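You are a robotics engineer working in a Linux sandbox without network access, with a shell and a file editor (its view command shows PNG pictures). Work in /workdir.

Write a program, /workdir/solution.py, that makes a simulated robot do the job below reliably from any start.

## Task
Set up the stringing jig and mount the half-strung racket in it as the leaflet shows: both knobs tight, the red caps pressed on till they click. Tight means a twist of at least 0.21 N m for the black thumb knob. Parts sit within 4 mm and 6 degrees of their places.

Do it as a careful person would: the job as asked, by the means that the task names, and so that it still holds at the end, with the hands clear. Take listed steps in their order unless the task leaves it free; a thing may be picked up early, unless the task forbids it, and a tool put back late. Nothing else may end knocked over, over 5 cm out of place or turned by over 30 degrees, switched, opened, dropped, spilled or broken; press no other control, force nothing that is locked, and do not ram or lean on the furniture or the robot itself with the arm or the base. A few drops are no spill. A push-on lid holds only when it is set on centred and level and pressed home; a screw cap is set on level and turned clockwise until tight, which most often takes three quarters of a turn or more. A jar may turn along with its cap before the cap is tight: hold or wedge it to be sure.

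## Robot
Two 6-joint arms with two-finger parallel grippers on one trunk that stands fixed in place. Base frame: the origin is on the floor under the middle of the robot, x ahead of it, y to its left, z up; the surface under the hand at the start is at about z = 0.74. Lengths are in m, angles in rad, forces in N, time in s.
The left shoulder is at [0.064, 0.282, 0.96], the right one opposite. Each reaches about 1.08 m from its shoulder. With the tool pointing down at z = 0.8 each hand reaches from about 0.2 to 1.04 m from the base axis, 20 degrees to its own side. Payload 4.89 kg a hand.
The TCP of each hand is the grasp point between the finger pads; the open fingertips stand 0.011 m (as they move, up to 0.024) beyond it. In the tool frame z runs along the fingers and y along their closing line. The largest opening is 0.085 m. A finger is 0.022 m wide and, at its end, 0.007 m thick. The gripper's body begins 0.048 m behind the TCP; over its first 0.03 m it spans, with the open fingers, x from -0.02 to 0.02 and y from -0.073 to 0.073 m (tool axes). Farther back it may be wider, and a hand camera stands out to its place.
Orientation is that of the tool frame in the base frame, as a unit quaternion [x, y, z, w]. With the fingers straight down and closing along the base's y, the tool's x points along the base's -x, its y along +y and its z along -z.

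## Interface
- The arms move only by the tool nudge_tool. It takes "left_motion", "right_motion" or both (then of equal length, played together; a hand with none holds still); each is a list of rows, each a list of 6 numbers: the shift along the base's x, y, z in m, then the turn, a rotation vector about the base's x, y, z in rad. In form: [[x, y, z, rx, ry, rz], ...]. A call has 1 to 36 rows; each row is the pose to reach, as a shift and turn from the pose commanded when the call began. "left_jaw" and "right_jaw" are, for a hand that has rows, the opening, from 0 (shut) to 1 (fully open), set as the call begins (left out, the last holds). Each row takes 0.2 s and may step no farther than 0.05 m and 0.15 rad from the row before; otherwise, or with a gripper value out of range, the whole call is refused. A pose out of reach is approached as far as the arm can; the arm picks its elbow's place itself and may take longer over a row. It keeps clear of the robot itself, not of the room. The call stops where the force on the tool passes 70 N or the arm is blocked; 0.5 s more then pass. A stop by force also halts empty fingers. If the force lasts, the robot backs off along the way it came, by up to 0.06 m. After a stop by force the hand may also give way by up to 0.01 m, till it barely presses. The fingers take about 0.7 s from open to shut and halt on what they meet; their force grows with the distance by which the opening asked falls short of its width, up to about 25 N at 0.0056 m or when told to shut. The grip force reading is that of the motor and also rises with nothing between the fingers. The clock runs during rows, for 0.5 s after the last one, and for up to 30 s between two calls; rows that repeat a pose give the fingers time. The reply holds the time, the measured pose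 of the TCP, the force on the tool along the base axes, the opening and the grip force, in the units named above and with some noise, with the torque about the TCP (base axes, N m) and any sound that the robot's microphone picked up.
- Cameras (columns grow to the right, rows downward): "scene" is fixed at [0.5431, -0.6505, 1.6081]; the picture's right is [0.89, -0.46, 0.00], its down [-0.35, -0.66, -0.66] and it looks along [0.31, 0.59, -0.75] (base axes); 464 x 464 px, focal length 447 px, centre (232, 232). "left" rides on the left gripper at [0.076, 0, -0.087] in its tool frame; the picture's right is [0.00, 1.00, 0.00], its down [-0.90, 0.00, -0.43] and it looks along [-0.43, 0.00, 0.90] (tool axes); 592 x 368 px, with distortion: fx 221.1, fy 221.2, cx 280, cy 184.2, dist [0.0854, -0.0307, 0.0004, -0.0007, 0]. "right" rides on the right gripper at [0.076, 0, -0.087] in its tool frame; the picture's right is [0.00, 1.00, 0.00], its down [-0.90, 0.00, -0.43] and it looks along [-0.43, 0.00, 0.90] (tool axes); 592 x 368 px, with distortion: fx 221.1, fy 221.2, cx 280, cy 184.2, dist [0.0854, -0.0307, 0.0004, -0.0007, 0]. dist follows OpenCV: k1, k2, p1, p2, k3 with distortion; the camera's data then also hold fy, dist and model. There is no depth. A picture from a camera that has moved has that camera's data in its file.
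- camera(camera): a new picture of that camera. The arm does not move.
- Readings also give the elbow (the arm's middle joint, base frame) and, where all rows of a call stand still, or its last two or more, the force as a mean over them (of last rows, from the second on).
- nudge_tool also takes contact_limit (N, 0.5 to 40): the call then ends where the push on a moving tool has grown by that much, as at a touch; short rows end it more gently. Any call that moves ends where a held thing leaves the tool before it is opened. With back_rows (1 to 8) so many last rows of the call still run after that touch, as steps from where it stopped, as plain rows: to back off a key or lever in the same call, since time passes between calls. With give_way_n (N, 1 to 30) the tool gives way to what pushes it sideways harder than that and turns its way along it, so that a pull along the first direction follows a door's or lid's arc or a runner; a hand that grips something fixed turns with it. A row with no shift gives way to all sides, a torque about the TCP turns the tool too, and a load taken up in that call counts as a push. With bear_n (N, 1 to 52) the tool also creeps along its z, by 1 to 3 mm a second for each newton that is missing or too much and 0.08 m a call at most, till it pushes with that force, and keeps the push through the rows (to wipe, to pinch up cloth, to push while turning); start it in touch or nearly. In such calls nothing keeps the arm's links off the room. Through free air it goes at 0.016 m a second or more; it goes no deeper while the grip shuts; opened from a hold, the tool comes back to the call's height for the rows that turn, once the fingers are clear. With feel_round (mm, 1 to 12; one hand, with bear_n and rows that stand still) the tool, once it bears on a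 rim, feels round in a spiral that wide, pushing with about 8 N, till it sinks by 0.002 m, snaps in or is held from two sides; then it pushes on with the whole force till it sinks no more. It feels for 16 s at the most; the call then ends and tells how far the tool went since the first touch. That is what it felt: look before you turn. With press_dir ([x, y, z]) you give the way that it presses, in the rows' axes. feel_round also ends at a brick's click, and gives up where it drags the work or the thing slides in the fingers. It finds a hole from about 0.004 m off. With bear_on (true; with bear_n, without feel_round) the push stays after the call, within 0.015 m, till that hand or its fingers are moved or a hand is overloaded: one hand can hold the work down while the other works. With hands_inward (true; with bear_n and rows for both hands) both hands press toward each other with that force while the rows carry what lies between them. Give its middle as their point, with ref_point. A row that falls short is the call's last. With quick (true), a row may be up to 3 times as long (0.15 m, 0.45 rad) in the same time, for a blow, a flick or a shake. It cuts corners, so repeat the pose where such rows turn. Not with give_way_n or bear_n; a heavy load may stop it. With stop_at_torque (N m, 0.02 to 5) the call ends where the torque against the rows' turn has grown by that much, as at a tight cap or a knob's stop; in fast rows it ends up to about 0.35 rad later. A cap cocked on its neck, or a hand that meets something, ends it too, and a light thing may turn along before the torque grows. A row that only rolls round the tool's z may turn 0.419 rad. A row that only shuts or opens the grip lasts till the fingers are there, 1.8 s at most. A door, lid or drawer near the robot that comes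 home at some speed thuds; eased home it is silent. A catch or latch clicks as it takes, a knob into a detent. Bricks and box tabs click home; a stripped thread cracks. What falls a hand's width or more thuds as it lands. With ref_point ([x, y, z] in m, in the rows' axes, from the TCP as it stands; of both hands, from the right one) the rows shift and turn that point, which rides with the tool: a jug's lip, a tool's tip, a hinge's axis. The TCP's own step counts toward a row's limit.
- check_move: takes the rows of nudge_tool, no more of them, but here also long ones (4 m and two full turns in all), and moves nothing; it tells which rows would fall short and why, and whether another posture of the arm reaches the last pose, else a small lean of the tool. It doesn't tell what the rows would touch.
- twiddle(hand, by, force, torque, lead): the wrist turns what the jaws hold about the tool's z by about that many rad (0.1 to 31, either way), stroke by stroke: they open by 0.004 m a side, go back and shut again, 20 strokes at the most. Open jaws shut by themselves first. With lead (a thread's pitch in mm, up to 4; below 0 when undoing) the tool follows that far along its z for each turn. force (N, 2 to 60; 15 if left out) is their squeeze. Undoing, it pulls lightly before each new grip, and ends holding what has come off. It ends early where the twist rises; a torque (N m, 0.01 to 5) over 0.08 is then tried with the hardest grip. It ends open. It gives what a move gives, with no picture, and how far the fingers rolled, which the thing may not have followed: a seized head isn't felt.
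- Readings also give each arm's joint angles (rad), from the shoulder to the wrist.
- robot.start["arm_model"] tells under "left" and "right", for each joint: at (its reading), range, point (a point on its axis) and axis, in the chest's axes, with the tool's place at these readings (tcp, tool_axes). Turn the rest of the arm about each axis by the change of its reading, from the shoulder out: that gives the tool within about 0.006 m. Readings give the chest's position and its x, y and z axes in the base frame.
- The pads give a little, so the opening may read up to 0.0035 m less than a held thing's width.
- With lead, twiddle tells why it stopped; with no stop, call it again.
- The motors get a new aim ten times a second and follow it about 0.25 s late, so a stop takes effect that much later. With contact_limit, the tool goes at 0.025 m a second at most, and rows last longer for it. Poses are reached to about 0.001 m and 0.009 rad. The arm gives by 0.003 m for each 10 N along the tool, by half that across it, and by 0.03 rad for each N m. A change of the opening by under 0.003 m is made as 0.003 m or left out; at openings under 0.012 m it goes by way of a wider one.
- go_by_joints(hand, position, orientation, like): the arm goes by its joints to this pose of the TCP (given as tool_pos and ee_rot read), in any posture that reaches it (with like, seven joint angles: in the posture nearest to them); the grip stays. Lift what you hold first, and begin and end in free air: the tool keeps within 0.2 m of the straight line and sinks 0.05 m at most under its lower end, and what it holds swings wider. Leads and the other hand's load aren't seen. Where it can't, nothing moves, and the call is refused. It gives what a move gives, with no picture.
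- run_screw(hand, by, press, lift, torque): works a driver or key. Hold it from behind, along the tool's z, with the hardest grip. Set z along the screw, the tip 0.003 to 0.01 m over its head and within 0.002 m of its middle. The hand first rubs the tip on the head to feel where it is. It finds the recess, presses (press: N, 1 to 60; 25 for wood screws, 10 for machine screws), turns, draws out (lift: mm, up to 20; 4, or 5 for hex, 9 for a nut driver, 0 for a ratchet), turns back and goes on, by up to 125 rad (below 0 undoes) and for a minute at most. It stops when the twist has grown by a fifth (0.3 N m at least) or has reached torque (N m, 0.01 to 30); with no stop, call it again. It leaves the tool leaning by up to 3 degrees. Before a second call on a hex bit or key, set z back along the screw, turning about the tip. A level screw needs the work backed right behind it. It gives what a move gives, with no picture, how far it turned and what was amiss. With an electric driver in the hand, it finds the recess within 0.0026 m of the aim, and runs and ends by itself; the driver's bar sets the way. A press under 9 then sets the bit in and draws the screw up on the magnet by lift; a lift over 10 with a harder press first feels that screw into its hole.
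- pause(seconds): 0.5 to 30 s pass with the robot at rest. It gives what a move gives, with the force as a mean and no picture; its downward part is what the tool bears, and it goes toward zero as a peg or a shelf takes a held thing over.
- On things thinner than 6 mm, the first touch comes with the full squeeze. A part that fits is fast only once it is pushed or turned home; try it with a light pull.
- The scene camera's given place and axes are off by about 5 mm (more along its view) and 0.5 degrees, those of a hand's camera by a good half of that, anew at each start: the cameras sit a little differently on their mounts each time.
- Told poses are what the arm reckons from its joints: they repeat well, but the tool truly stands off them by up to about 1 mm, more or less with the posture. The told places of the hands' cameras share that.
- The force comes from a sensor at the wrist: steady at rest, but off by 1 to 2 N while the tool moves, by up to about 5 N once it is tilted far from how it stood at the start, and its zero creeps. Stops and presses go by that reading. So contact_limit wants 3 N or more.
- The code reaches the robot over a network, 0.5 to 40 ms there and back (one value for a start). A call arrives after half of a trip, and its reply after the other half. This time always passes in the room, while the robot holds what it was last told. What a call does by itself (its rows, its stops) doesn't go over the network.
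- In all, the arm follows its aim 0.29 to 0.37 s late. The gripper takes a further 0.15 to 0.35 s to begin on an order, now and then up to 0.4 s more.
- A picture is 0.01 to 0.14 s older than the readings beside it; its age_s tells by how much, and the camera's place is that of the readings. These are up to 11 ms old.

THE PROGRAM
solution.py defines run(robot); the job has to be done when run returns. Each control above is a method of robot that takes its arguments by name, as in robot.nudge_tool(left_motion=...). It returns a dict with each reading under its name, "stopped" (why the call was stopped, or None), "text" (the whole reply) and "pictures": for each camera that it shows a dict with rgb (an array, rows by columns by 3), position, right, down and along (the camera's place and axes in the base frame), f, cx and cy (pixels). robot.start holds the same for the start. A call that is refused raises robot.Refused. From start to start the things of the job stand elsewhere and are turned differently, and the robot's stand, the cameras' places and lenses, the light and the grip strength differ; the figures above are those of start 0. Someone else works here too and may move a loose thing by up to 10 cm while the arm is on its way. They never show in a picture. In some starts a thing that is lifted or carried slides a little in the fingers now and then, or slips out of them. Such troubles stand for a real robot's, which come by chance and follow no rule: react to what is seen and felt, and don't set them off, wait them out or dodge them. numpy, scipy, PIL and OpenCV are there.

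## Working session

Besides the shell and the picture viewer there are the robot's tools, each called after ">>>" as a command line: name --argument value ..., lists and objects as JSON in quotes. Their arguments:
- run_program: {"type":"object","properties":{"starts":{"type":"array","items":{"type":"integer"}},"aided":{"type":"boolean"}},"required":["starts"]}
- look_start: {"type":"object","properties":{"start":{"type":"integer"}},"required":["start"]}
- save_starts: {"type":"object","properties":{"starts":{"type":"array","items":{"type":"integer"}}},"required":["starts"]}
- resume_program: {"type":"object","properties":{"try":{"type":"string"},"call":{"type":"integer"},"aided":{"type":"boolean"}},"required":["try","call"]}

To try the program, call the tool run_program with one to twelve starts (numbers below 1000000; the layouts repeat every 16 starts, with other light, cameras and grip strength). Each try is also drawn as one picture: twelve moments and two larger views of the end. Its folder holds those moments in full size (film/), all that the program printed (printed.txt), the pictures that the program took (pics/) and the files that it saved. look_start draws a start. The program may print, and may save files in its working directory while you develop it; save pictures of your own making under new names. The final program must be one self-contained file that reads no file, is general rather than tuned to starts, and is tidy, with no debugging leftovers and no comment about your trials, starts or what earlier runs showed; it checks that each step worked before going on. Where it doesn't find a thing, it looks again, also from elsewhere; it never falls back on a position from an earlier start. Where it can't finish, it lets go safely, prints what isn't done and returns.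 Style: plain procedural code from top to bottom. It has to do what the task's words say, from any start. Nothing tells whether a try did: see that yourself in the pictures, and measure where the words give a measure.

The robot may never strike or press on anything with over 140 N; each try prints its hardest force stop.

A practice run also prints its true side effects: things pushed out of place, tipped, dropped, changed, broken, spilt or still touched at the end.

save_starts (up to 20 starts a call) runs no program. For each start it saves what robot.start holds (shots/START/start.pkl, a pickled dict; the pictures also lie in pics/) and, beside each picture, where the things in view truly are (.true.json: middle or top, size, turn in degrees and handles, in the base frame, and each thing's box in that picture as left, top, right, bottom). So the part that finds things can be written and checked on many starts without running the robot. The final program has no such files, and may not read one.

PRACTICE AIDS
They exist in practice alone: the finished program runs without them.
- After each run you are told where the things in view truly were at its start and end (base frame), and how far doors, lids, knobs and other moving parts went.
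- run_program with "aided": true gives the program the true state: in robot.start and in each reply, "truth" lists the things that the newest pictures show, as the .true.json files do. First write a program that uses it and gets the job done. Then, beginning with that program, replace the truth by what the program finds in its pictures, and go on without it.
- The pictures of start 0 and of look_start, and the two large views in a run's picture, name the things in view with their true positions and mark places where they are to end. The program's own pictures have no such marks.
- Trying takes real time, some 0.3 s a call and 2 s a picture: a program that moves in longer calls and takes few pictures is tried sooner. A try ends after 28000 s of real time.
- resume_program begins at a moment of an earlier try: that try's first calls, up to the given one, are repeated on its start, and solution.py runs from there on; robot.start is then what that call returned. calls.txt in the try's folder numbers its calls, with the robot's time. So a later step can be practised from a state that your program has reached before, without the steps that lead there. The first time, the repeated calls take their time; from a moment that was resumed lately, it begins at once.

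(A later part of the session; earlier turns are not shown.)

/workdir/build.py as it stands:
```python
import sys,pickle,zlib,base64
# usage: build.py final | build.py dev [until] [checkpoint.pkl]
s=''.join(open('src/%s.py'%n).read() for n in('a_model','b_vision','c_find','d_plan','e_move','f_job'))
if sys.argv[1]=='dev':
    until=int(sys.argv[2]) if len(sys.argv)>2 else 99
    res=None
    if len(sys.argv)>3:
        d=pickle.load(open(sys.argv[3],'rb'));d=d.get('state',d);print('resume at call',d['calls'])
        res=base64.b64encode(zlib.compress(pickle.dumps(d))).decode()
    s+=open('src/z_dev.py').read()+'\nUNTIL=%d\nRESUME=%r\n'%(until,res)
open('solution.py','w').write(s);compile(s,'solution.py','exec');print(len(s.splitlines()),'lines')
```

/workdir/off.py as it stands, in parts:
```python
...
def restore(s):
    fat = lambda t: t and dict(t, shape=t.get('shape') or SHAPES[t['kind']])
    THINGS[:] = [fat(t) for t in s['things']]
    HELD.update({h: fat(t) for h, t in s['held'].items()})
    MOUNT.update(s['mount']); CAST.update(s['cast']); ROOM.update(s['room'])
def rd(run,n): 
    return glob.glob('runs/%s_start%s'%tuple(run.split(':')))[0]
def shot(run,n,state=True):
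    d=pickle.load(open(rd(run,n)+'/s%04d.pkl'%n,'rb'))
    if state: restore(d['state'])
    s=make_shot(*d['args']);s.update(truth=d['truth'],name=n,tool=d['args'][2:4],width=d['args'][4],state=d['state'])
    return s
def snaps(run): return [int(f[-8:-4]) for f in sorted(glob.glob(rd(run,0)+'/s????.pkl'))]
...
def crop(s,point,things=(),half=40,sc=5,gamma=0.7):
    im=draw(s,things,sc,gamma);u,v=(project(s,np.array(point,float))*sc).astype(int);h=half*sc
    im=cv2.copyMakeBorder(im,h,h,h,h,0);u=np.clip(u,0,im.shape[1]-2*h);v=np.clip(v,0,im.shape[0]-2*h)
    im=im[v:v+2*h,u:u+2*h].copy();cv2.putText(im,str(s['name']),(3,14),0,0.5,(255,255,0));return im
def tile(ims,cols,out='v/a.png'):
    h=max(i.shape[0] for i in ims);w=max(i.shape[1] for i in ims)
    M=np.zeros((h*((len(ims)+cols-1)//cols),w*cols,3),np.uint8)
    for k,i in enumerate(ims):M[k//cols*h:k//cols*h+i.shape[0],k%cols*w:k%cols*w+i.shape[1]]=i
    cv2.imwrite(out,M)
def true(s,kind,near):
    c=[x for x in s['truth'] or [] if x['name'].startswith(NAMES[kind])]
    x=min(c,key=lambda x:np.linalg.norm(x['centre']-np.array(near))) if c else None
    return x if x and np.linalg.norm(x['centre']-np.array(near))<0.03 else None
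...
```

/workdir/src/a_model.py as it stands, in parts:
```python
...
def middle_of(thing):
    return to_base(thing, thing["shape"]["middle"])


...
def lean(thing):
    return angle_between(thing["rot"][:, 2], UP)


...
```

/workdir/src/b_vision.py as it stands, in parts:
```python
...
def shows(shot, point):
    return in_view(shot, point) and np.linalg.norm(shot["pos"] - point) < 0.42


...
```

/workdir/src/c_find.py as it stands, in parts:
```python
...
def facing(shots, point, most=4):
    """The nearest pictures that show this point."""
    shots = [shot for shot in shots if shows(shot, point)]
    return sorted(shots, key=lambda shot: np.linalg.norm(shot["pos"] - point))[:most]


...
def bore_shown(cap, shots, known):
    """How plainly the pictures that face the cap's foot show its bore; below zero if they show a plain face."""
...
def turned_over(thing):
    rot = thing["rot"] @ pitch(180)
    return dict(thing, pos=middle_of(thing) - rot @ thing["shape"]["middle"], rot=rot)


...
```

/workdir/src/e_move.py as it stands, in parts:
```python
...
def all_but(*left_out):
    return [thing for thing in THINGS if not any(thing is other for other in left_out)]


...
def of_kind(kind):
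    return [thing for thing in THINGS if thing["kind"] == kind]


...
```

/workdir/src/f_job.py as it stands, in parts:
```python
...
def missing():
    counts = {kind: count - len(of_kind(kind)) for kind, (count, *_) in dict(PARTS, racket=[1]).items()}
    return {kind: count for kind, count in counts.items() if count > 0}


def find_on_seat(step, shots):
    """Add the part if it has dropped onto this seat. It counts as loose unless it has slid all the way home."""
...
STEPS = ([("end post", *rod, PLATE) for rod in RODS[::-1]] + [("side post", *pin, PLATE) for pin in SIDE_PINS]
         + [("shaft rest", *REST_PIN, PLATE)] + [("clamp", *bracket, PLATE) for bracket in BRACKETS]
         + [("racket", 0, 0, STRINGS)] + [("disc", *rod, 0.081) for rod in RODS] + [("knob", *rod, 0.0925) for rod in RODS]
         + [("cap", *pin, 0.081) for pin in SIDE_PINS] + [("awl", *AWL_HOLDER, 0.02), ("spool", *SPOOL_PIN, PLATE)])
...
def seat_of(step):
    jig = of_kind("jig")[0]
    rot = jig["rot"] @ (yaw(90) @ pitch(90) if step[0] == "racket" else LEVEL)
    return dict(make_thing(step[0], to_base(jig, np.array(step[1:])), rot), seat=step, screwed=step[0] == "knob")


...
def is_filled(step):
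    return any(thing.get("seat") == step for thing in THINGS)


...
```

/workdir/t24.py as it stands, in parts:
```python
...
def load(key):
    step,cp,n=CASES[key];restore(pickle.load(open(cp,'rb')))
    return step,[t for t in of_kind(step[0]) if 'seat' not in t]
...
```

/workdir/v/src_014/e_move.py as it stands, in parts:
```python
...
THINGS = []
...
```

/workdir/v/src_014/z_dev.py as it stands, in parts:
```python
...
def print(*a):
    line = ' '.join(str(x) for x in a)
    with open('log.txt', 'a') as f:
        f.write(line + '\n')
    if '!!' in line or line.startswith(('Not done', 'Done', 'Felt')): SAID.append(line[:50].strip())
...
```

```bash
cd /workdir && cat src/f_job.py
```

```text
# ---------------------------------------------------------------- keeping track of the table

# Points to look at, from the middle of the jig, each with the turn of the camera.
JIG_VIEWS = {"right": [(0, -0.1, -70), (-0.03, -0.03, 0), (0, -0.08, 80)],
             "left": [(-0.05, 0.11, 70), (-0.03, 0.05, 0), (-0.01, 0.11, -80)]}
NEAR_VIEWS = {"right": [(0.06, -0.27, 0), (0.05, -0.46, 0), (-0.09, -0.46, 0), (-0.21, -0.42, 0), (-0.21, -0.24, 0),
                        (-0.08, -0.25, 0)],
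              "left": [(0, 0.3, 0), (-0.18, 0.12, 0), (-0.18, 0.33, 0)]}
FAR_VIEWS = [(0, 0.5, 0), (0.17, 0.5, 0), (0.17, 0.3, 0)]
ROUND_VIEWS = [(-0.06, -0.06, -40), (0.05, -0.06, 40), (0.05, 0.06, -40), (-0.06, 0.06, 40)]
SHOWN = 0.36


def survey():
    """Find the jig, the room's limits and all the parts."""
    jig = find_jig([snap(hand) for hand in HANDS])
    for hand in HANDS:
        jig = jig or find_jig(look(hand, SHOULDER[hand] * [0, 0.3, 0] + [0.8, 0, TABLE], 0, 0.3))
    if jig is None:
        return False
    shots = []
    for hand in JIG_VIEWS:
        views = look_round(hand, jig["pos"], JIG_VIEWS[hand])
        if not views:
            return False
        jig = calibrate(find_jig(views) or jig, views)
        THINGS[:] = [jig, find_leaflet(shots + views, jig)]
        shots += views + look_round(hand, jig["pos"], NEAR_VIEWS[hand])
    find_table_ends(shots, jig)
    shots += look_round("left", jig["pos"], FAR_VIEWS)
    find_table_ends(shots, jig)
    THINGS.extend(find_slabs("board", "wood", BOARD, shots) + find_slabs("cloth", "blue", 0.06, shots))
    take_stock(shots)
    if missing():
        hunt()
    return True


def missing():
    counts = {kind: count - len(of_kind(kind)) for kind, (count, *_) in dict(PARTS, racket=[1]).items()}
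    return {kind: count for kind, count in counts.items() if count > 0}


def find_on_seat(step, shots):
    """Add the part if it has dropped onto this seat. It counts as loose unless it has slid all the way home."""
    kind, seat, known = step[0], seat_of(step), hiding(THINGS)
    shots, rim = facing(shots, middle_of(seat)), seat["pos"] + UP * DEPTHS[kind]
    guesses = [make_thing(kind, seat["pos"] + UP * lift, seat["rot"]) for lift in np.arange(0, DEPTHS[kind], 0.005)]
    askew = [yaw(way) @ pitch(tip) @ yaw(-way) @ seat["rot"] for way in range(0, 360, 15) for tip in (8, 16, 24, 32)]
    guesses += scan([make_thing(kind, rim, rot) for rot in askew], shift_grid(0.004, 0.004, 0.002, (-0.008, -0.004, 0)),
                    shots, [], 2)[:3]
    fits = [fit(guess, shots, known, (0.001, 0.001, 0.003, 4, 4, 4)) for guess in guesses]
    best = max((dict(thing, score=likeness(thing, shots, known), square=False) for thing in fits), key=score_of)
    if best["score"] > SURE:
        home = kind not in TIGHT and middle_of(best)[2] < middle_of(seat)[2] + 0.002 and lean(best) < 5
        THINGS.append(seat if home else best)


def take_stock(shots):
    """Add what is missing and can be found in these pictures."""
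    step = ROBOT["step"]
    if step and step[0] in PARTS and step[0] in missing() and not is_filled(step):
        find_on_seat(step, shots)
    wanted = missing()
    if wanted.pop("racket", 0):
        THINGS.extend(filter(None, [find_racket(shots, hiding(THINGS))]))
    THINGS.extend(find_parts(wanted, shots, THINGS))
    if not of_kind("awl stand"):
        THINGS.extend([stand_of(awl) for awl in of_kind("awl") if lean(awl) < 12])


def hunt(point=None):
    """Look for what is missing: round this point first, where more may have moved, then all over the table."""
    if point is not None:
        shots = look_round(nearer_hand(point), point, ROUND_VIEWS)
        forget(*gone_near(point, shots))
        take_stock(shots)
    if missing():
        centre, jitter = of_kind("jig")[0]["pos"], np.random.uniform(-0.03, 0.03, 3)
        take_stock([shot for hand in HANDS for shot in look_round(
            hand, centre + jitter, JIG_VIEWS[hand] + NEAR_VIEWS[hand] + FAR_VIEWS * (hand == "left"))])


def refit(thing, shots):
    """The thing as these pictures show it, near where it was."""
    known = all_but(thing)
    if thing["kind"] == "racket":
        return fit(thing, shots, hiding(known), RACKET_PLAY, thing["rot"])
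    seen = settle(thing, shots, known)
    if thing.get("square"):
        same = scored(fit(thing, shots, hiding_for(thing, known), FLAT_PLAY), shots, known)
        return same if same["score"] > 0.75 * seen["score"] else seen
    return seen


def sighting(thing, shots, known):
    """1 if the pictures show the thing at its pose, -1 if they show that place without it, 0 if they cannot tell."""
    score, views = edge_likeness(thing, shots, hiding_for(thing, known))
    return int(views > 0.35) if score > SHOWN else -int(views > 0.6)


def gone_near(point, shots, *left_out):
    """The loose parts round the point that are no longer where they were."""
    near = [thing for thing in all_but(*left_out) if thing["kind"] in PARTS and "seat" not in thing
            and np.linalg.norm(middle_of(thing) - point) < 0.17]
    return [thing for thing in near if sighting(thing, shots, all_but(thing)) < 0
            and sighting(refit(thing, shots), shots, all_but(thing)) < 0]


def track(thing, shots):
    """Bring the thing's pose up to date. If it or a part near it has gone, look for that and give False."""
    seen, middle = refit(thing, shots), middle_of(thing)
    verdict = sighting(seen, shots[-1:], all_but(thing))
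    if verdict > 0:
        thing.update(seen)
    gone = [thing] if verdict < 0 else gone_near(middle, shots[-1:], thing)
    if gone:
        forget(*gone)
        hunt(middle_of(gone[0]))
    return not gone


# ---------------------------------------------------------------- taking a part

def pick(plan):
    """Look at the part afresh and grip it. False if things are not as planned."""
    hand, thing, grip, way = plan["hand"], plan["thing"], plan["grip"], plan["start"]
    width = grips_for(thing["kind"])["width"][grip]
    pos, rot = tool_for(thing, grip, way)
    spin = np.degrees(np.arctan2(-rot[1, 0], -rot[0, 0]))
    shots = [] if thing.get("square") else look(hand, middle_of(thing), spin - 80 * np.sign(spin), 0.15)
    thing["failed"] = thing.get("failed", []) + [rot]
    if not travel(hand, pos, rot, **jaw(hand, width + 2 * GAP)):
        return False
    maps = height_maps(all_but(thing))
    planned = way_cost(thing, hand, grip, way, maps)
    for _ in range(2):
        shots.append(snap(hand))
        if (not track(thing, shots) or way_cost(thing, hand, grip, way, maps) > max(2 * planned, 1)
                or np.linalg.norm(rotation_vector(tool_for(thing, grip, way)[1] @ rot.T)) > 0.6):
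            thing["failed"].pop()
            return False
        pos, rot = tool_for(thing, grip, way)
        above = pos + way_out(rot) * max(0.03, highest(thing) + 0.036 - pos[2])
        if not follow(hand, [(np.r_[above[:2], max(above[2], height(hand))], rot), (above, rot)], 0.03, 1):
            return False
    follow(hand, [(pos, rot)], 0.005, contact_limit=5)
    if np.linalg.norm(tool(hand)[0] - pos) > 0.0025:
        return False
    stand_still(hand, 4, **jaw(hand, 0))
    if not -0.0045 < opening(hand) - width < 0.002:
        stand_still(hand, 4, **jaw(hand, max(opening(hand), width) + 2 * GAP))
        return False
    forget(thing)
    note_held(hand, dict(thing, width=width, pads=UP * grips_for(thing["kind"])["height"][grip]))
    HELD[hand]["pos"][1] -= to_base(HELD[hand], HELD[hand]["pads"])[1]
    return True


def slide(plan):
    """Draw a part along under the shut fingertips, and look where it has ended up."""
    hand, pos, rot, shift = plan["hand"], plan["pos"], plan["rot"], plan["shift"]
    if travel(hand, pos, rot, **jaw(hand, 0)) and follow(hand, [(pos + 0.012 * UP, rot)], 0.02):
        if not lower(hand, pos[2] - 0.008, 3, 0.002):
            rows = np.linspace(0 * shift, shift, int(np.linalg.norm(shift) / 0.005) + 2)
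            call("nudge_tool", bear_n=5, press_dir=[0, 0, -1], **{hand + "_motion": np.hstack([rows, 0 * rows])[-36:].tolist()})
    rise(hand)
    forget(plan["thing"])
    hunt(middle_of(plan["thing"]) + shift)


def holds(hand):
    return opening(hand) > 0.6 * HELD[hand]["width"]


def check_load(hand, shot):
    """See how far the part has slid down between the fingers. Gives it as it is now."""
    pos, rot = tool(hand)
    thing = carried(hand, pos, rot)
    axes = np.column_stack([unit(np.cross(rot[:, 1], UP)), rot[:, 1], way_out(rot)])
    slides, play = (0, 0.005, 0.01), (0.0003, 0.0003, 0.004, 0.5, 1, 0.5)
    if thing["kind"] == "racket":
        slides, play = (0,), (0.001, 0.0003, 0.001, 0.5, 2, 0.3)
    best = dict(thing, score=0)
    for slide in slides:
        guess = dict(thing, pos=thing["pos"] - slide * axes[:, 2])
        seen = fit(guess, [shot], [], play, axes, (7, 5, 3, 2, 1.5), to_base(thing, thing["pads"]))
        seen["score"] = edge_likeness(seen, [shot], [])[0] * (0.9 if slide else 1)
        best = max(best, seen, key=score_of)
    note_held(hand, best)
    return best


def let_go(hand):
    stand_still(hand, 4, **jaw(hand, max(opening(hand) + GAP, HELD[hand]["width"] + 2 * GAP)))
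    HELD[hand] = None
    rise(hand)


# ---------------------------------------------------------------- setting a part in its place

# The leaflet's steps: each part's kind and where its foot belongs on the jig.
STEPS = ([("end post", *rod, PLATE) for rod in RODS[::-1]] + [("side post", *pin, PLATE) for pin in SIDE_PINS]
         + [("shaft rest", *REST_PIN, PLATE)] + [("clamp", *bracket, PLATE) for bracket in BRACKETS]
         + [("racket", 0, 0, STRINGS)] + [("disc", *rod, 0.081) for rod in RODS] + [("knob", *rod, 0.0925) for rod in RODS]
         + [("cap", *pin, 0.081) for pin in SIDE_PINS] + [("awl", *AWL_HOLDER, 0.02), ("spool", *SPOOL_PIN, PLATE)])
# How far each kind goes down from its first touch with its pin, rod or bracket, and how much of that is not free.
DEPTHS = {"end post": 0.089, "side post": 0.02, "shaft rest": 0.02, "clamp": 0.006, "racket": 0.029, "disc": 0.024,
          "knob": 0.0115, "cap": 0.014, "awl": 0.046, "spool": 0.032}
TIGHT = {"knob": 0.005, "cap": 0.003}
KNOB_TORQUE = 0.3


def seat_of(step):
    jig = of_kind("jig")[0]
    rot = jig["rot"] @ (yaw(90) @ pitch(90) if step[0] == "racket" else LEVEL)
    return dict(make_thing(step[0], to_base(jig, np.array(step[1:])), rot), seat=step, screwed=step[0] == "knob")


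def check_jig(shots, loads, play):
    jig = of_kind("jig")[0]
    jig.update(fit(jig, shots, hiding(all_but(jig)) + loads, (play, play, 0, 0, 0, 150 * play),
                   reaches=(5, 4, 3, 2, 1.5, 1.5)))
    for thing in THINGS:
        if "seat" in thing:
            thing.update(seat_of(thing["seat"]))


def tool_at(hand, goal, rot):
    """The pose of the tool, turned nearly like rot, that puts the held thing on the goal."""
    held = HELD[hand]
    rot = Rotation.align_vectors(goal["rot"][:, 2], rot @ held["rot"][:, 2])[0].as_matrix() @ rot
    if goal["kind"] in ("clamp", "racket"):
        x, y, _ = rot @ held["rot"][:, 0] @ goal["rot"]
        rot = turn(-np.arctan(y / x) * goal["rot"][:, 2]) @ rot
    return goal["pos"] - rot @ held["pos"], rot


def hover(hand, goal, rot):
    """Bring the part just over its goal, aiming by two pictures. Gives the tool's place with the part at the goal."""
    depth = DEPTHS[goal["kind"]] if "seat" in goal else 0
    if not carry(hand, *tool_at(hand, goal, rot)):
        return None
    for play in (0.002, 0.0007):
        shot = snap(hand)
        load = check_load(hand, shot)
        if "seat" in goal:
            check_jig([shot], [load], play)
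            goal.update(seat_of(goal["seat"]))
        pos, rot = tool_at(hand, goal, rot)
        level = max(height(hand), pos[2] + depth + 0.008)
        if not follow(hand, [(np.r_[pos[:2], level], rot), (pos + UP * (depth + 0.008), rot)], 0.02) or not holds(hand):
            return None
    return pos


def hop_in(hand, rim):
    """Tap round about with the tip of the awl till it passes the rim. Rubbing would swing it in the fingers."""
    (x, y, _), rot = tool(hand)
    across = unit(rot[:2, 1])
    taps = sorted(((0.0016 * (i + j % 2 / 2), 0.0014 * j) for i in range(-3, 4) for j in range(-2, 3)),
                  key=lambda tap: np.hypot(tap[0], 1.7 * tap[1]))
    for forward, sideways in taps[1:22]:
        spot = [x, y] + forward * across[::-1] * [1, -1] + sideways * across
        top = height(hand) + 0.004
        follow(hand, [(np.r_[tool(hand)[0][:2], top], rot), (np.r_[spot, top], rot)], 0.002, 1)
        if lower(hand, rim - 0.006, 3, 0.0015) or not holds(hand):
            return


def sink(hand, kind, level):
    """Lower the part as far as it goes freely, feeling for the way in where it bears. Tells whether it is down."""
    rim, level = level + DEPTHS[kind], level + TIGHT.get(kind, 0)
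    slack = min(0.005, (rim - level) / 2)
    free = lower(hand, rim - 0.005, 3 if kind == "awl" else 4, 0.0015)
    for attempt in range(3):
        if free:
            lower(hand, level - 0.004, 6, 0.003)
        before = height(hand)
        if before < level + slack or attempt == 2 or not holds(hand):
            break
        if kind == "awl":
            hop_in(hand, rim)
        else:
            stand_still(hand, 3, bear_n=9, feel_round=3, press_dir=[0, 0, -1])
        free = height(hand) > level + slack / 2
        if height(hand) > before - 0.001:
            break
    return holds(hand) and height(hand) < level + slack


def press_home(hand, clicks):
    """Press the held cap down, harder each time, till one more click has been heard than this many."""
    for force in (14, 19, 25, 32):
        if ROBOT["clicks"] == clicks and holds(hand):
            stand_still(hand, 5, bear_n=force, press_dir=[0, 0, -1])
    return ROBOT["clicks"] > clicks


def tighten(hand):
    """Screw the held knob down till it stands the torque."""
    return any("torque asked for" in (call("twiddle", hand=hand, by=20, force=20, torque=KNOB_TORQUE, lead=1.0) or "")
               for _ in range(6))


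def insert(hand, goal, rot):
    """Put the held part in its seat, aiming anew if it does not go in."""
    kind, clicks = goal["kind"], ROBOT["clicks"]
    for _ in range(3):
        pos = hover(hand, goal, rot) if holds(hand) else None
        if pos is not None and sink(hand, kind, pos[2]):
            if kind == "knob":
                goal["loose"] = not tighten(hand)
            if kind != "cap" or press_home(hand, clicks):
                return True
    return False


def set_down(hand, goal, rot):
    for _ in range(2):
        pos = hover(hand, goal, rot) if holds(hand) else None
        if pos is not None:
            lower(hand, pos[2] - 0.006, 3, 0.002)
            return holds(hand)
    return False


def is_seated(thing, shots):
    known = all_but(thing)
    return any(sighting(fit(thing, [shot], hiding(known), (0.001, 0.001, 0.001, 1, 1, 1)), [shot], known) > 0
               for shot in shots)


def confirm(thing, shots):
    """See that a part is in its seat. If it shows up elsewhere instead, it counts as loose again."""
    middle, thing["unseen"] = middle_of(thing), False
    if is_seated(thing, shots):
        return
    shots = look_round(nearer_hand(middle), middle, ROUND_VIEWS)
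    if is_seated(thing, shots):
        return
    forget(thing)
    before = list(THINGS)
    take_stock(shots)
    hunt()
    found = [other for other in all_but(*before) if other["kind"] == thing["kind"]]
    if not found or np.linalg.norm(middle_of(found[0]) - middle) < 0.004:
        THINGS[:] = all_but(*found) + [dict(thing, unseen=not found)]


def confirm_racket(racket):
    """Measure how the head lies between the posts. If it is off or rides on one, the racket counts as loose again."""
    shots, known = look_round(nearer_hand(racket["pos"]), racket["pos"], ROUND_VIEWS), all_but(racket)
    if len(shots) < 2:
        racket["unseen"] = True
        return
    check_jig(shots, [], 0.002)
    seen = fit(racket, shots, hiding(known), (0.01, 0.01, 0.01, 3, 3, 3), reaches=(8, 6, 4, 3, 2, 2))
    off = to_base(seen, racket["shape"]["frame"]) - to_base(racket, racket["shape"]["frame"])
    if sighting(seen, shots, known) < 0:
        confirm(racket, shots)
    elif max(np.linalg.norm(off.mean(0)[:2]), off[:, 2].max() - 0.002) > 0.0027 + 0.0006 * ROBOT["reseats"]:
        ROBOT["reseats"] += 1
        THINGS[:] = known + [make_thing("racket", seen["pos"], seen["rot"])]


def put_back(hand, pos, rot):
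    """Take the held part back to where the tool took it up."""
    if not any(holds(hand) and carry(hand, pos, rot) for _ in range(2)):
        return False
    lower(hand, pos[2] - 0.002, 3)
    return holds(hand)


def place(plan):
    """Take the held part to its goal and let go. If it will not go in, it is put back; if it falls, it is looked for."""
    hand, goal, taken_at = plan["hand"], plan["goal"], tool(plan["hand"])
    if not (insert if "seat" in goal else set_down)(hand, goal, tool_for(goal, plan["grip"], plan["end"])[1]):
        goal = plan["thing"] if put_back(hand, *taken_at) else None
    if goal is None and holds(hand):
        lower(hand, TABLE, 4)
    point = tool(hand)[0]
    let_go(hand)
    if goal is None:
        hunt(point)
        return
    THINGS.append(goal)
    if goal["kind"] == "racket" and "seat" in goal:
        confirm_racket(goal)
    elif "seat" in goal:
        confirm(goal, [snap(hand)])
    else:
        goal["square"] = goal.get("square", True)
        track(goal, [snap(hand)])


# ---------------------------------------------------------------- the job

def is_filled(step):
    return any(thing.get("seat") == step for thing in THINGS)


def is_done(step):
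    return any(thing.get("seat") == step and not thing.get("loose") for thing in THINGS)


def do_step(step):
    ROBOT["step"] = step
    for _ in range(14):
        if is_filled(step):
            break
        loose = [thing for thing in of_kind(step[0]) if "seat" not in thing]
        plan = plan_step(loose, seat_of(step), THINGS) if loose else dict(cost=np.inf)
        if plan["cost"] < np.inf:
            if pick(plan):
                place(plan)
            continue
        ROBOT["searches"] += 1
        if ROBOT["searches"] > 6:
            break
        plan = plan_slide(loose[0], THINGS) if loose and step[0] in PARTS else None
        if plan:
            slide(plan)
        else:
            forget(*loose)
            hunt(middle_of(loose[0]) if loose else None)
    return is_done(step)


def check_all():
    centre = of_kind("jig")[0]["pos"]
    shots = look_round("left", centre, JIG_VIEWS["left"][1:])
    for thing in list(THINGS):
        if thing["kind"] in ("cap", "knob", "awl", "spool"):
            confirm(thing, shots)


def run(robot):
    ROBOT.update(controls=robot, reply=robot.start, step=None, clicks=0, searches=0, reseats=0)
    HELD.update(left=None, right=None)
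    THINGS.clear()
    if survey() and all(do_step(step) for step in STEPS):
        check_all()
        all(do_step(step) for step in STEPS)
    for hand in HANDS:
        go_home(hand)
    undone = [step[0] for step in STEPS if not is_done(step)]
    unseen = [thing["kind"] for thing in THINGS if thing.get("unseen")]
    print("Not done: " + ", ".join(undone) if undone else "Done: every part is in its place.")
    if unseen:
        print("Felt to be in place, but not confirmed by sight: " + ", ".join(unseen))
```

```bash
cd /workdir && cat src/z_dev.py src/z_drop.py; cat t3.py t11.py t23.py t24.py t25.py
```

```text
# ================= development harness
import pickle, time, base64, zlib
np.set_printoptions(precision=4, suppress=True, linewidth=170)
import builtins
SAID = []
def print(*a):
    line = ' '.join(str(x) for x in a)
    with open('log.txt', 'a') as f:
        f.write(line + '\n')
    if '!!' in line or line.startswith(('Not done', 'Done', 'Felt')): SAID.append(line[:50].strip())
_run = run
def run(robot):
    try:
        _run(robot)
    finally:
        builtins.print('; '.join(SAID)[-500:], '%.0fs' % (time.time() - DEV['t0']))
DEV = dict(calls=0, pics=0, truth=None, t0=time.time())
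_call, _snap, _pick, _place, _hunt, _do_step, _check_load, _check_jig, _survey = call, snap, pick, place, hunt, do_step, check_load, check_jig, survey
NAMES={'cap':'red','spool':'purple','awl':'yellow','side post':'blue side','shaft rest':'green','clamp':'brass','disc':'white','knob':'black','end post':'silver','racket':'half','jig':'stringing'}
def vs(t):
    c=[x for x in DEV['truth'] or [] if x['name'].startswith(NAMES.get(t['kind'],'?'))]
    if not c: return ''
    x=min(c,key=lambda x:np.linalg.norm(x['centre']-middle_of(t)))
    d=(middle_of(t)-x['centre'])*1000
    return 'err %s tilt %.1f/%s'%(d.round(1),lean(t),x['tilt']) if np.linalg.norm(d)<45 else 'no truth near'
def call(control, **a):
    DEV['calls'] += 1
    t0 = time.time()
    stop = _call(control, **a)
    r = ROBOT['reply']
    if stop == 'refused': print('!! REFUSED', control, a)
    DEV['wait'] = DEV.get('wait', 0) + time.time() - t0
    h = a.get('hand') or ('left' if 'left_motion' in a else 'right')
    opts = {k: (round(v, 3) if isinstance(v, float) else v) for k, v in a.items() if not k.endswith('motion') and k not in ('hand', 'press_dir')}
    print('  #%d t%.0f %s %s n%d %s -> %s w%.4f F%s T%s %s' % (DEV['calls'], r['time'], control[:5], h[0], len(a.get(h + '_motion', [])), opts or '', np.array(r[h + '_tool_pos']), r[h + '_width'],
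          np.array(r[h + '_force']).round(1), np.array(r[h + '_torque']).round(2), (r['stopped'] or '').split(';')[0].replace('the force on the tool changed by as much as was asked','TOUCH')))
    extra = [l for l in r['text'].splitlines() if not l.startswith(('left_', 'right_', 'time', 'chest', 'truth')) and 'joints allow' not in l and l != r['stopped']]
    if extra: print('     |', ' / '.join(extra)[:600])
    return stop
_follow = follow
def follow(hand, poses, *a, **k):
    ok = _follow(hand, poses, *a, **k)
    if ok: print('       miss', ((tool(hand)[0] - poses[-1][0]) * 1000).round(1), np.degrees(rotation_vector(tool(hand)[1] @ poses[-1][1].T)).round(2))
    return ok
def snap(hand):
    DEV['calls'] += 1
    t0 = time.time()
    r = ROBOT['controls'].camera(camera=hand)
    DEV['cam'] = DEV.get('cam', 0) + time.time() - t0
    DEV['truth'] = r.get('truth')
    args = (hand, r['pictures'][hand], *tool(hand), opening(hand))
    with open('s%04d.pkl' % DEV['calls'], 'wb') as f:
        pickle.dump(dict(args=args, truth=DEV['truth'], state=state()), f)
    print('  #%d snap %s' % (DEV['calls'], hand))
    return dict(make_shot(*args), name=DEV['calls'])
def slim(t):
    return t and {k: v for k, v in t.items() if k != 'shape' or v is not SHAPES.get(t['kind'])}
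def state():
    return dict(things=[slim(t) for t in THINGS], held={h: slim(t) for h, t in HELD.items()}, mount=MOUNT, cast=CAST, room=ROOM, calls=DEV['calls'])
def restore(s):
    fat = lambda t: t and dict(t, shape=t.get('shape') or SHAPES[t['kind']])
    THINGS[:] = [fat(t) for t in s['things']]
    HELD.update({h: fat(t) for h, t in s['held'].items()})
    MOUNT.update(s['mount']); CAST.update(s['cast']); ROOM.update(s['room']); DEV['calls'] = s['calls']
def pick(plan):
    t = plan['thing']; DEV['kind'] = t['kind']
    print('PICK %s at %s lean %.0f by %s tilt %d cost %.1f to %s' % (t['kind'], middle_of(t), lean(t), plan['hand'], grips_for(t['kind'])['tilt'][plan['grip']], plan['cost'], plan['goal'].get('seat') or plan['goal']['pos']))
    ok = _pick(plan)
    print(' picked' if ok else ' !! NOT PICKED ' + t['kind'] + '   ' * 20, 'score %.2f' % t.get('score', -1), vs(t))
    return ok
def place(plan):
    _place(plan)
    t = THINGS[-1]
    print(' placed' if any(t is plan['goal'] for t in THINGS) else ' !! NOT PLACED %s' % plan['goal']['kind'], vs(plan['goal']))
_sink, _sighting = sink, sighting
def sink(hand, kind, level):
    ok = _sink(hand, kind, level)
    print('   left to go %.1f' % (1000 * (height(hand) - level)), '' if ok else '!! NOT SUNK ' + kind)
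    return ok
def sighting(thing, shots, known):
    e, v = edge_likeness(thing, shots, hiding_for(thing, known))
    if v > 0.3 and (e < 0.5 or 'seat' in thing or thing['kind'] == DEV.get('kind')): print('   shown %s %.2f views %.1f lean %.1f' % (thing['kind'], e, v, lean(thing)), vs(thing))
    return _sighting(thing, shots, known)
def hunt(point=None):
    print('!! HUNT', *missing(), '   ' * 20, point)
    _hunt(point)
    print('   after hunt', missing())
def check_load(hand, shot):
    before = carried(hand, *tool(hand))
    t = _check_load(hand, shot)
    print('   load moved %s mm %s deg like %.2f' % (((t['pos'] - before['pos']) @ tool(hand)[1] * 1000).round(1), np.degrees(rotation_vector(t['rot'] @ before['rot'].T) @ tool(hand)[1]).round(1), edge_likeness(t, [shot], [])[0]), vs(t))
    return t
_carry = carry
def carry(hand, pos, rot):
    global follow
    inner = follow
    def spy(h, poses, *a, **k):
        print('   carry', ' '.join('%.0f' % (1000 * (lowest(carried(h, *p)) - TABLE)) for p in poses), 'via', poses[len(poses) // 3][0])
        return inner(h, poses, *a, **k)
    follow = spy
    try:
        return _carry(hand, pos, rot)
    finally:
        follow = inner
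def check_jig(shot, load, play):
    jig = of_kind('jig')[0]; was = jig['pos']
    _check_jig(shot, load, play)
    print('   jig moved %s mm at %s yaw %.2f' % (((jig['pos'] - was) * 1000).round(1)[:2], jig['pos'], np.degrees(jig['rot'][1, 0])))
_confirm_racket = confirm_racket
def confirm_racket(r):
    _confirm_racket(r)
    t = of_kind('racket')
    print('   racket check', '!! RESEAT' if not t or t[0] is not r else 'ok', ((t[0]['pos'] - r['pos']) * 1000).round(1) if t else '', vs(r))
def survey():
    if RESUME:
        restore(pickle.loads(zlib.decompress(base64.b64decode(RESUME))))
        call('pause', seconds=0.5)
        return True
    ok = _survey()
    print('SURVEY', ROOM, 'missing', missing(), ' '.join('%s%.0f' % (t['kind'][:4], 100 * t.get('score', 0)) for t in THINGS), '%.0fs' % (time.time() - DEV['t0']))
    with open('cp00.pkl', 'wb') as f:
        pickle.dump(state(), f)
    if missing(): print('!! missing', missing())
    return ok
def do_step(step):
    k = STEPS.index(step)
    if k >= UNTIL:
        return False
    if is_done(step):
        return True
    with open('cp%02d.pkl' % k, 'wb') as f:
        pickle.dump(state(), f)
    print('STEP %d %s after call %d, %.0fs (moves %.0f, cam %.0f)' % (k, step, DEV['calls'], time.time() - DEV['t0'], DEV.get('wait', 0), DEV.get('cam', 0)))
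    ok = _do_step(step)
    with open('cp%02d.pkl' % (k + 1), 'wb') as f:
        pickle.dump(state(), f)
    if not ok: print('!! STEP FAILED', step)
    return ok

# ---- practice only: let go of parts on purpose to exercise the recovery
RNG = np.random.default_rng()
_holds, _let_go, _carry2, _sink2, _do_step2 = holds, let_go, carry, sink, do_step
def holds(hand):
    return not DEV.get('lost') and _holds(hand)
def let_go(hand):
    DEV['lost'] = False
    _let_go(hand)
def drop(hand, where):
    t = carried(hand, *tool(hand))
    print('!! DROP %s %s' % (t['kind'], where) + ' ' * 50, middle_of(t), 'height %.0f' % (1000 * (lowest(t) - TABLE)))
    stand_still(hand, 4, **jaw(hand, opening(hand) + 0.005))
    DEV['lost'], DEV['drop'] = True, None
    return False
def carry(hand, pos, rot):
    global follow
    if DEV.get('drop') != 'way':
        return _carry2(hand, pos, rot)
    inner = follow
    follow = lambda h, poses, *a, **k: inner(h, poses[:1 + int(RNG.uniform(0.3, 1) * (len(poses) - 1))], *a, **k)
    try:
        _carry2(hand, pos, rot)
    finally:
        follow = inner
    return drop(hand, 'way')
def sink(hand, kind, level):
    return drop(hand, 'seat') if DEV.get('drop') == 'seat' else _sink2(hand, kind, level)
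def do_step(step):
    if is_done(step) or step in DEV.setdefault('failed', []):
        return True
    if step[0] == 'cap' and any(f[0] == 'side post' and f[1:3] == step[1:3] for f in DEV['failed']):
        return True
    DEV['drop'] = RNG.choice([None, 'way', 'seat'], p=(0.5, 0.33, 0.17))
    ROBOT['searches'] = 3
    if not _do_step2(step):
        DEV['failed'].append(step)
        return step[0] not in ('racket', 'end post')
    return True
from off import *
def dry(a):
    restore(pickle.load(open(rd(a,0)+'/cp00.pkl','rb')))
    t0=time.time();out=[];worst=0
    for step in STEPS:
        for k in range(7):
            t1=time.time()
            loose=[t for t in of_kind(step[0]) if 'seat' not in t]
            p=plan_step(loose,seat_of(step),THINGS)
            worst=max(worst,time.time()-t1)
            if p['cost']==np.inf:
                t=loose[0]
                out.append('%s FAIL(%.3f,%.3f l%.0f)'%(step[0],*middle_of(t)[:2],lean(t)));t.update(seat_of(step));break
            kind=p['thing']['kind'];g=grips_for(kind);seat=p['goal'].get('seat')
            wc=way_cost(p['thing'],p['hand'],p['grip'],p['start'],height_maps(all_but(p['thing']))),way_cost(p['goal'],p['hand'],p['grip'],p['end'],height_maps(all_but(p['thing'])))
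            if p['cost']>1.9 or max(wc)>0.5 or kind!=step[0]: out.append('%s%s %s%d%s %.1f%s%s'%('*'*(kind!=step[0]),kind.split()[0],p['hand'][0].upper(),g['tilt'][p['grip']],'s'*int(13<=p['grip']%40<26),p['cost'],wc if max(wc)>.2 else '','' if seat else '@%s%.2f,%.2f'%('L'*int(lean(p['goal'])>45),*p['goal']['pos'][:2])))
            p['thing'].update(p['goal'])
            if seat:break
    print(a[4:],'%.0fs/%.0f'%(time.time()-t0,worst),' | '.join(out),flush=True)
if __name__=='__main__':
    for a in sys.argv[1:]: dry(a)
from off import *
# redo the survey offline from saved shots and report
for a in sys.argv[1:]:
    d=rd(a,0);st=pickle.load(open(d+'/cp00.pkl','rb'));restore(st)
    S=[shot(a,n,False) for n in snaps(a) if 2<n<=st['calls']]
    t0=time.time()
    THINGS[:]=[t for t in THINGS if t['kind'] in('jig','leaflet','board','cloth')]
    take_stock(S)
    st2=dict(st,things=[{k:v for k,v in t.items() if k!='shape' or v is not SHAPES.get(t['kind'])} for t in THINGS])

    truth=S[0]['truth'];out=[]
    for t in THINGS:
        if t['kind'] in PARTS:
            c=[x for x in truth or [] if x['name'].startswith(NAMES[t['kind']])]
            x=min(c,key=lambda x:np.linalg.norm(x['centre']-middle_of(t))) if c else None
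            e=np.linalg.norm(x['centre']-middle_of(t)) if x else 1
            bad=(len(c)==PARTS[t['kind']][0] or e<0.02) and (e>0.003 or abs(x['tilt']-min(lean(t),180-lean(t)))>5)
            if bad or not beyond_doubt(t) or lean(t)>40 or not t['square'] and lean(t)<8:
                out.append('%s%s s%.0f%s l%.0f%s'%('BAD ' if bad else '',t['kind'],100*t['score'],'q'*t['square'],lean(t),' e%.0f t%d'%(e*1000,x['tilt']) if bad else ''))
    print(a,'%.0fs'%(time.time()-t0),missing() or '',' | '.join(out),flush=True)
from off import *
import re
ims=[]
for r,kind,key in [('016:67','cap','DROP cap way'),('016:72','cap','DROP cap way'),('016:72','cap',r'DROP cap way.*0\.7606'),('016:65','cap','DROP cap way')]:
    L=open(rd(r,0)+'/log.txt').read();m=re.search(key,L);L=L[m.start():]
    p=np.array([float(x) for x in re.search(r'PICK cap at \[(.*?)\]',L).group(1).split()])
    ns=[int(n) for n in re.findall(r'#(\d+) snap',L)[:6]]
    print(r,ns,p)
    for n in ns:
        s=shot(r,n);ims.append(crop(s,p,[],half=36,sc=3))
tile(ims,6)
from off import *
import re
CASES={}
for r in ['016:65','016:67','016:72','016:75','016:77']:
    L=open(rd(r,0)+'/log.txt').read()
    for m in re.finditer(r"!! STEP FAILED (\(.*?\))",L):
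        step=eval(m.group(1));n=int(re.findall(r'#(\d+) snap',L[:m.start()])[-1])
        cp=rd(r,0)+'/cp%02d.pkl'%(STEPS.index(step)+1)
        CASES[r,STEPS.index(step)]=(step,cp,n)
def load(key):
    step,cp,n=CASES[key];restore(pickle.load(open(cp,'rb')))
    return step,[t for t in of_kind(step[0]) if 'seat' not in t]
if __name__=='__main__':
  ims=[]
  for key in CASES:
    step,loose=load(key)
    for t in loose[:1]:
        maps=height_maps(all_but(t));eff=efforts_at(t);g=grips_for(t['kind'])
        C=np.array([[best_way(t,s,k,eff,maps)[0] for k in range(eff.shape[1])] for s in (0,1)])
        print(key,t['kind'],middle_of(t),'lean %.0f score %.2f'%(lean(t),t['score']),t['rot'][:,2],'reach',np.isfinite(eff.min(2)).sum(1),'free',[(HANDS[s][0],int(g['tilt'][k]),round(C[s,k],1)) for s,k in np.argwhere(np.isfinite(C))][:12])
        H=maps[0];im=cv2.cvtColor(np.clip((H-0.72)*1800,0,255).astype(np.uint8),cv2.COLOR_GRAY2BGR)
        for c in t['shape']['corners']:
            cv2.polylines(im,[cv2.convexHull(np.round((to_base(t,c)[:,:2]-MAP_CORNER)/CELL).astype(np.int32)[:,::-1].copy())],True,(0,0,255),1)
        x,y=((middle_of(t)[:2]-MAP_CORNER)/CELL).astype(int)
        im=np.ascontiguousarray(im[x-150:x+150,y-150:y+150][::-1,::-1]);cv2.putText(im,'%s %s'%(key[0],t['kind']),(3,14),0,0.5,(255,255,0));ims.append(im)
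  tile(ims,4)
from t24 import *
def show(p):
    g=grips_for(p['thing']['kind']);return '%s%s%d/w%.0f %.1f ->%s'%('*'*(p['thing']['kind']!=KIND),p['hand'][0].upper(),g['tilt'][p['grip']],1000*g['width'][p['grip']],p['cost'],'seat' if 'seat' in p['goal'] else 'l%.0f@%.2f,%.2f,%.3f'%(lean(p['goal']),*middle_of(p['goal'])[:2],lowest(p['goal'])))
keys=[k for k in CASES if CASES[k][0][0] in ('clamp','awl','side post')][int(sys.argv[1])::2]
for key in keys:
    step,loose=load(key);KIND=step[0]
    if not loose: continue
    if step[0]=='cap':
        if key[0]=='016:77': continue
        loose[0].update(turned_over(loose[0]));loose[0].pop('failed',0)
    out=[];t0=time.time()
    for k in range(7):
        p=plan_step(loose,seat_of(step),THINGS)
        if p['cost']==np.inf:
            s=plan_slide(loose[0],THINGS)
            if not s: out.append('FAIL');break
            out.append('slide %s %s slant %.0f'%(s['hand'],s['shift'].round(3),angle_between(s['rot'][:,2],-UP)));loose[0]['pos']=loose[0]['pos']+s['shift'];continue
        out.append(show(p));p['thing'].update(p['goal'])
        if 'seat' in p['goal']: break
    print(key,KIND,'%.0fs'%(time.time()-t0),' | '.join(out),flush=True)
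```

```bash
cd /workdir && cat off.py && python build.py dev && (python t3.py 012:32 012:33 009:18 009:19 013:36 012:37 012:38 012:39 > v/t3a.txt 2>&1 &) ; ls runs | tr '\n' ' '
```

```text
import os;os.environ['OPENBLAS_NUM_THREADS']='1'
import pickle,sys,time,glob
exec(''.join(open('src/%s.py'%n).read() for n in('a_model','b_vision','c_find','d_plan','e_move','f_job')))
np.set_printoptions(precision=4,suppress=True,linewidth=170)
NAMES={'cap':'red','spool':'purple','awl':'yellow','side post':'blue side','shaft rest':'green','clamp':'brass','disc':'white','knob':'black','end post':'silver','racket':'half','jig':'stringing'}
def restore(s):
    fat = lambda t: t and dict(t, shape=t.get('shape') or SHAPES[t['kind']])
    THINGS[:] = [fat(t) for t in s['things']]
    HELD.update({h: fat(t) for h, t in s['held'].items()})
    MOUNT.update(s['mount']); CAST.update(s['cast']); ROOM.update(s['room'])
def rd(run,n): 
    return glob.glob('runs/%s_start%s'%tuple(run.split(':')))[0]
def shot(run,n,state=True):
    d=pickle.load(open(rd(run,n)+'/s%04d.pkl'%n,'rb'))
    if state: restore(d['state'])
    s=make_shot(*d['args']);s.update(truth=d['truth'],name=n,tool=d['args'][2:4],width=d['args'][4],state=d['state'])
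    return s
def snaps(run): return [int(f[-8:-4]) for f in sorted(glob.glob(rd(run,0)+'/s????.pkl'))]
def draw(s,things,sc=2,gamma=0.8):
    im=cv2.resize(np.clip(255*(s['image'][:,:,::-1]/255)**gamma*np.where(s['free'],1,0.8)[...,None],0,255).astype(np.uint8),None,fx=sc,fy=sc,interpolation=cv2.INTER_CUBIC)
    for t in things:
        P,_=outline(t,viewpoint(s)[0]);P=P[unhidden(s,P,[o for o in things if o is not t])]
        for u,v in project(s,P): cv2.circle(im,(int((u+.5)*sc),int((v+.5)*sc)),1 if sc>3 else 0,(0,255,0),-1)
    return im
def crop(s,point,things=(),half=40,sc=5,gamma=0.7):
    im=draw(s,things,sc,gamma);u,v=(project(s,np.array(point,float))*sc).astype(int);h=half*sc
    im=cv2.copyMakeBorder(im,h,h,h,h,0);u=np.clip(u,0,im.shape[1]-2*h);v=np.clip(v,0,im.shape[0]-2*h)
    im=im[v:v+2*h,u:u+2*h].copy();cv2.putText(im,str(s['name']),(3,14),0,0.5,(255,255,0));return im
def tile(ims,cols,out='v/a.png'):
    h=max(i.shape[0] for i in ims);w=max(i.shape[1] for i in ims)
    M=np.zeros((h*((len(ims)+cols-1)//cols),w*cols,3),np.uint8)
    for k,i in enumerate(ims):M[k//cols*h:k//cols*h+i.shape[0],k%cols*w:k%cols*w+i.shape[1]]=i
    cv2.imwrite(out,M)
def true(s,kind,near):
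    c=[x for x in s['truth'] or [] if x['name'].startswith(NAMES[kind])]
    x=min(c,key=lambda x:np.linalg.norm(x['centre']-np.array(near))) if c else None
    return x if x and np.linalg.norm(x['centre']-np.array(near))<0.03 else None
def loadof(s):
    h=s['hand'];p,R=s['tool'];return carried(h,p,R)
1975 lines
002_start1 003_start0 004_start0 005_start0 006_start9 007_start16 007_start17 007_start18 007_start19 007_start20 007_start21 007_start22 007_start23 008_start21 009_start17 009_start18 009_start19 009_start21 010_start16 010_start20 010_start22 010_start23 010_start24 010_start25 010_start26 010_start27 010_start28 010_start29 010_start30 010_start31 011_start16 012_start32 012_start33 012_start37 012_start38 012_start39 013_start36 013_start42 013_start44 013_start45 013_start46 013_start55 014_start58 014_start62 014_start63 014_start64 014_start70 014_start73 015_start64 016_start65 016_start66 016_start67 016_start72 016_start75 016_start77 
```

```bash
cd /workdir && cat > t26.py <<'E'
from off import *
import re
# cap end test: for all snaps, the loose caps in the state: bore evidence both ways
def ev(c,S,known): return bore_shown(c,S,known),bore_shown(turned_over(c),S,known)
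for r,ns in [('016:67',range(548,560)),('016:72',range(509,520))]:
    for n in [n for n in snaps(r) if n in ns]:
        s=shot(r,n)
        for c in of_kind('cap'):
            if 'seat' not in c and shows(s,middle_of(c)):
                print(r,n,middle_of(c),'lean %.0f'%lean(c),'%.2f %.2f'%ev(c,[s],all_but(c)))
print('--- surveys')
for a in '012:32 012:33 009:18 009:19 013:36 012:37 012:38 012:39 010:24 010:25 013:42 010:27 013:44 013:45 013:46 010:31 014:58 014:62 014:63 014:64 014:70 014:73'.split():
    st=pickle.load(open(rd(a,0)+'/cp00.pkl','rb'));restore(st)
    S=[shot(a,n,False) for n in snaps(a) if 2<n<=st['calls']]
    print(a,' | '.join('l%.0f %.2f %.2f'%(lean(c),*ev(c,facing(S,middle_of(c)),all_but(c))) for c in of_kind('cap')),flush=True)
E
python t26.py
```

```text
016:67 557 [0.7723 0.1788 0.7648] lean 0 0.00 0.27
016:67 559 [0.7728 0.1793 0.7648] lean 0 0.00 0.24
016:72 517 [ 0.7624 -0.1358  0.7489] lean 0 0.00 0.28
016:72 519 [ 0.7623 -0.1365  0.7489] lean 0 0.00 0.24
--- surveys
012:32 l0 0.00 -0.48 | l0 0.00 -0.34 | l21 0.00 -0.34 | l0 0.00 -0.71
012:33 l0 0.00 -0.31 | l0 0.00 -0.54 | l0 0.00 -0.59 | l0 0.00 -0.68
009:18 l20 0.00 -0.36 | l0 0.00 -0.50 | l0 0.00 -0.49 | l0 0.00 -0.46
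009:19 l0 0.00 -0.31 | l21 0.00 -0.27 | l0 0.00 -0.68 | l20 0.00 -0.33
013:36 l0 0.00 -0.49 | l0 0.00 -0.31 | l0 0.00 -0.70 | l0 0.00 -0.44
012:37 l21 0.00 -0.34 | l0 0.00 -0.47 | l20 0.00 -0.23 | l0 0.00 -0.66
012:38 l0 0.00 -0.49 | l0 0.00 -0.33 | l0 0.00 -0.52 | l0 0.00 -0.34
012:39 l0 0.00 -0.49 | l0 0.00 -0.31 | l0 0.00 -0.54 | l23 0.00 -0.18
010:24 l0 0.00 -0.54 | l0 0.00 -0.46 | l0 0.00 -0.67 | l0 0.00 -0.31
010:25 l0 0.00 -0.53 | l0 0.00 -0.31 | l0 0.00 -0.68 | l0 0.00 -0.63
013:42 l0 0.00 -0.33 | l0 0.00 -0.48 | l0 0.00 -0.69 | l0 0.00 -0.67
010:27 l0 0.00 -0.50 | l0 0.00 -0.48 | l0 0.00 -0.31 | l17 0.00 -0.34
013:44 l0 0.00 -0.32 | l0 0.00 -0.49 | l27 0.00 -0.26 | l0 0.00 -0.69
013:45 l0 0.00 -0.33 | l0 0.00 -0.46 | l0 0.00 -0.68 | l0 0.00 -0.54
013:46 l0 0.00 -0.47 | l0 0.00 -0.48 | l0 0.00 -0.67 | l0 0.00 -0.54
010:31 l0 0.00 -0.30 | l0 0.00 -0.44 | l0 0.00 -0.60 | l22 0.00 -0.44
014:58 l0 0.00 -0.32 | l0 0.00 -0.49 | l0 0.00 -0.66 | l0 0.00 -0.54
014:62 l0 0.00 -0.47 | l0 0.00 -0.47 | l0 0.00 -0.67 | l0 0.00 -0.70
014:63 l0 0.00 -0.31 | l0 0.00 -0.60 | l22 0.00 -0.54 | l0 0.00 -0.52
014:64 l0 0.00 -0.53 | l0 0.00 -0.48 | l0 0.00 -0.35 | l21 0.00 -0.35
014:70 l0 0.00 -0.33 | l0 0.00 -0.48 | l0 0.00 -0.32 | l0 0.00 -0.68
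014:73 l0 0.00 -0.32 | l0 0.00 -0.68 | l0 0.00 -0.63 | l0 0.00 -0.69
```

```bash
cd /workdir && cat v/t3a.txt; cat > t27.py <<'E'
from off import *
import re
ims=[]
for r,lo,hi,kind in [('016:77',114,120,'side post'),('014:58',456,462,'awl')]:
    S=[shot(r,n) for n in snaps(r) if lo<=n<=hi]
    step=next(s for s in STEPS if s[0]==kind and not is_filled(s))
    print(r,[s['name'] for s in S],step,missing())
    n=len(THINGS);t0=time.time()
    find_on_seat(step,S)
    for t in THINGS[n:]:
        print(t['kind'],middle_of(t),lean(t),t.get('score'),t.get('seat'),true(S[0],kind,middle_of(t)),time.time()-t0)
    ims+=[crop(s,middle_of(seat_of(step)),THINGS[n:],half=40,sc=4) for s in S[:4]]
tile(ims,4)
E
python t27.py
```

```text
016:77 [114, 116, 118, 120] ('side post', 0.0921, -0.0713, 0.016) {'side post': 1}
side post [0.9678 0.0615 0.8061] 28.030545256889035 0.7700935947289715 None {'name': 'blue side post', 'centre': [0.967, 0.061, 0.807], 'size': [0.028, 0.028, 0.079], 'yaw': -28.0, 'tilt': 28, 'foot_top_z': [0.764, 0.85]} 4.4346864223480225
014:58 [456, 458, 460, 462] ('awl', 0.062, 0.172, 0.02) {'awl': 1}
awl [0.9202 0.2085 0.809 ] 0.0 None ('awl', 0.062, 0.172, 0.02) {'name': 'yellow setting awl', 'centre': [0.919, 0.208, 0.809], 'size': [0.015, 0.015, 0.098], 'yaw': -107.0, 'tilt': 0, 'foot_top_z': [0.76, 0.858]} 5.325245380401611
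```

```bash
cd /workdir && sleep 120; cat v/t3a.txt; ps aux | grep t3.py | head
```

```text
32 82s/19 *shaft R8 6.5@0.79,-0.15 | end R90 5.4@L0.80,-0.02 | side R70 5.0@0.67,-0.49
33 24s/3 
18 25s/3 
19 26s/3 
agent     6720  0.0  0.0   4320  2684 ?        S    20:02   0:00 grep t3.py
```

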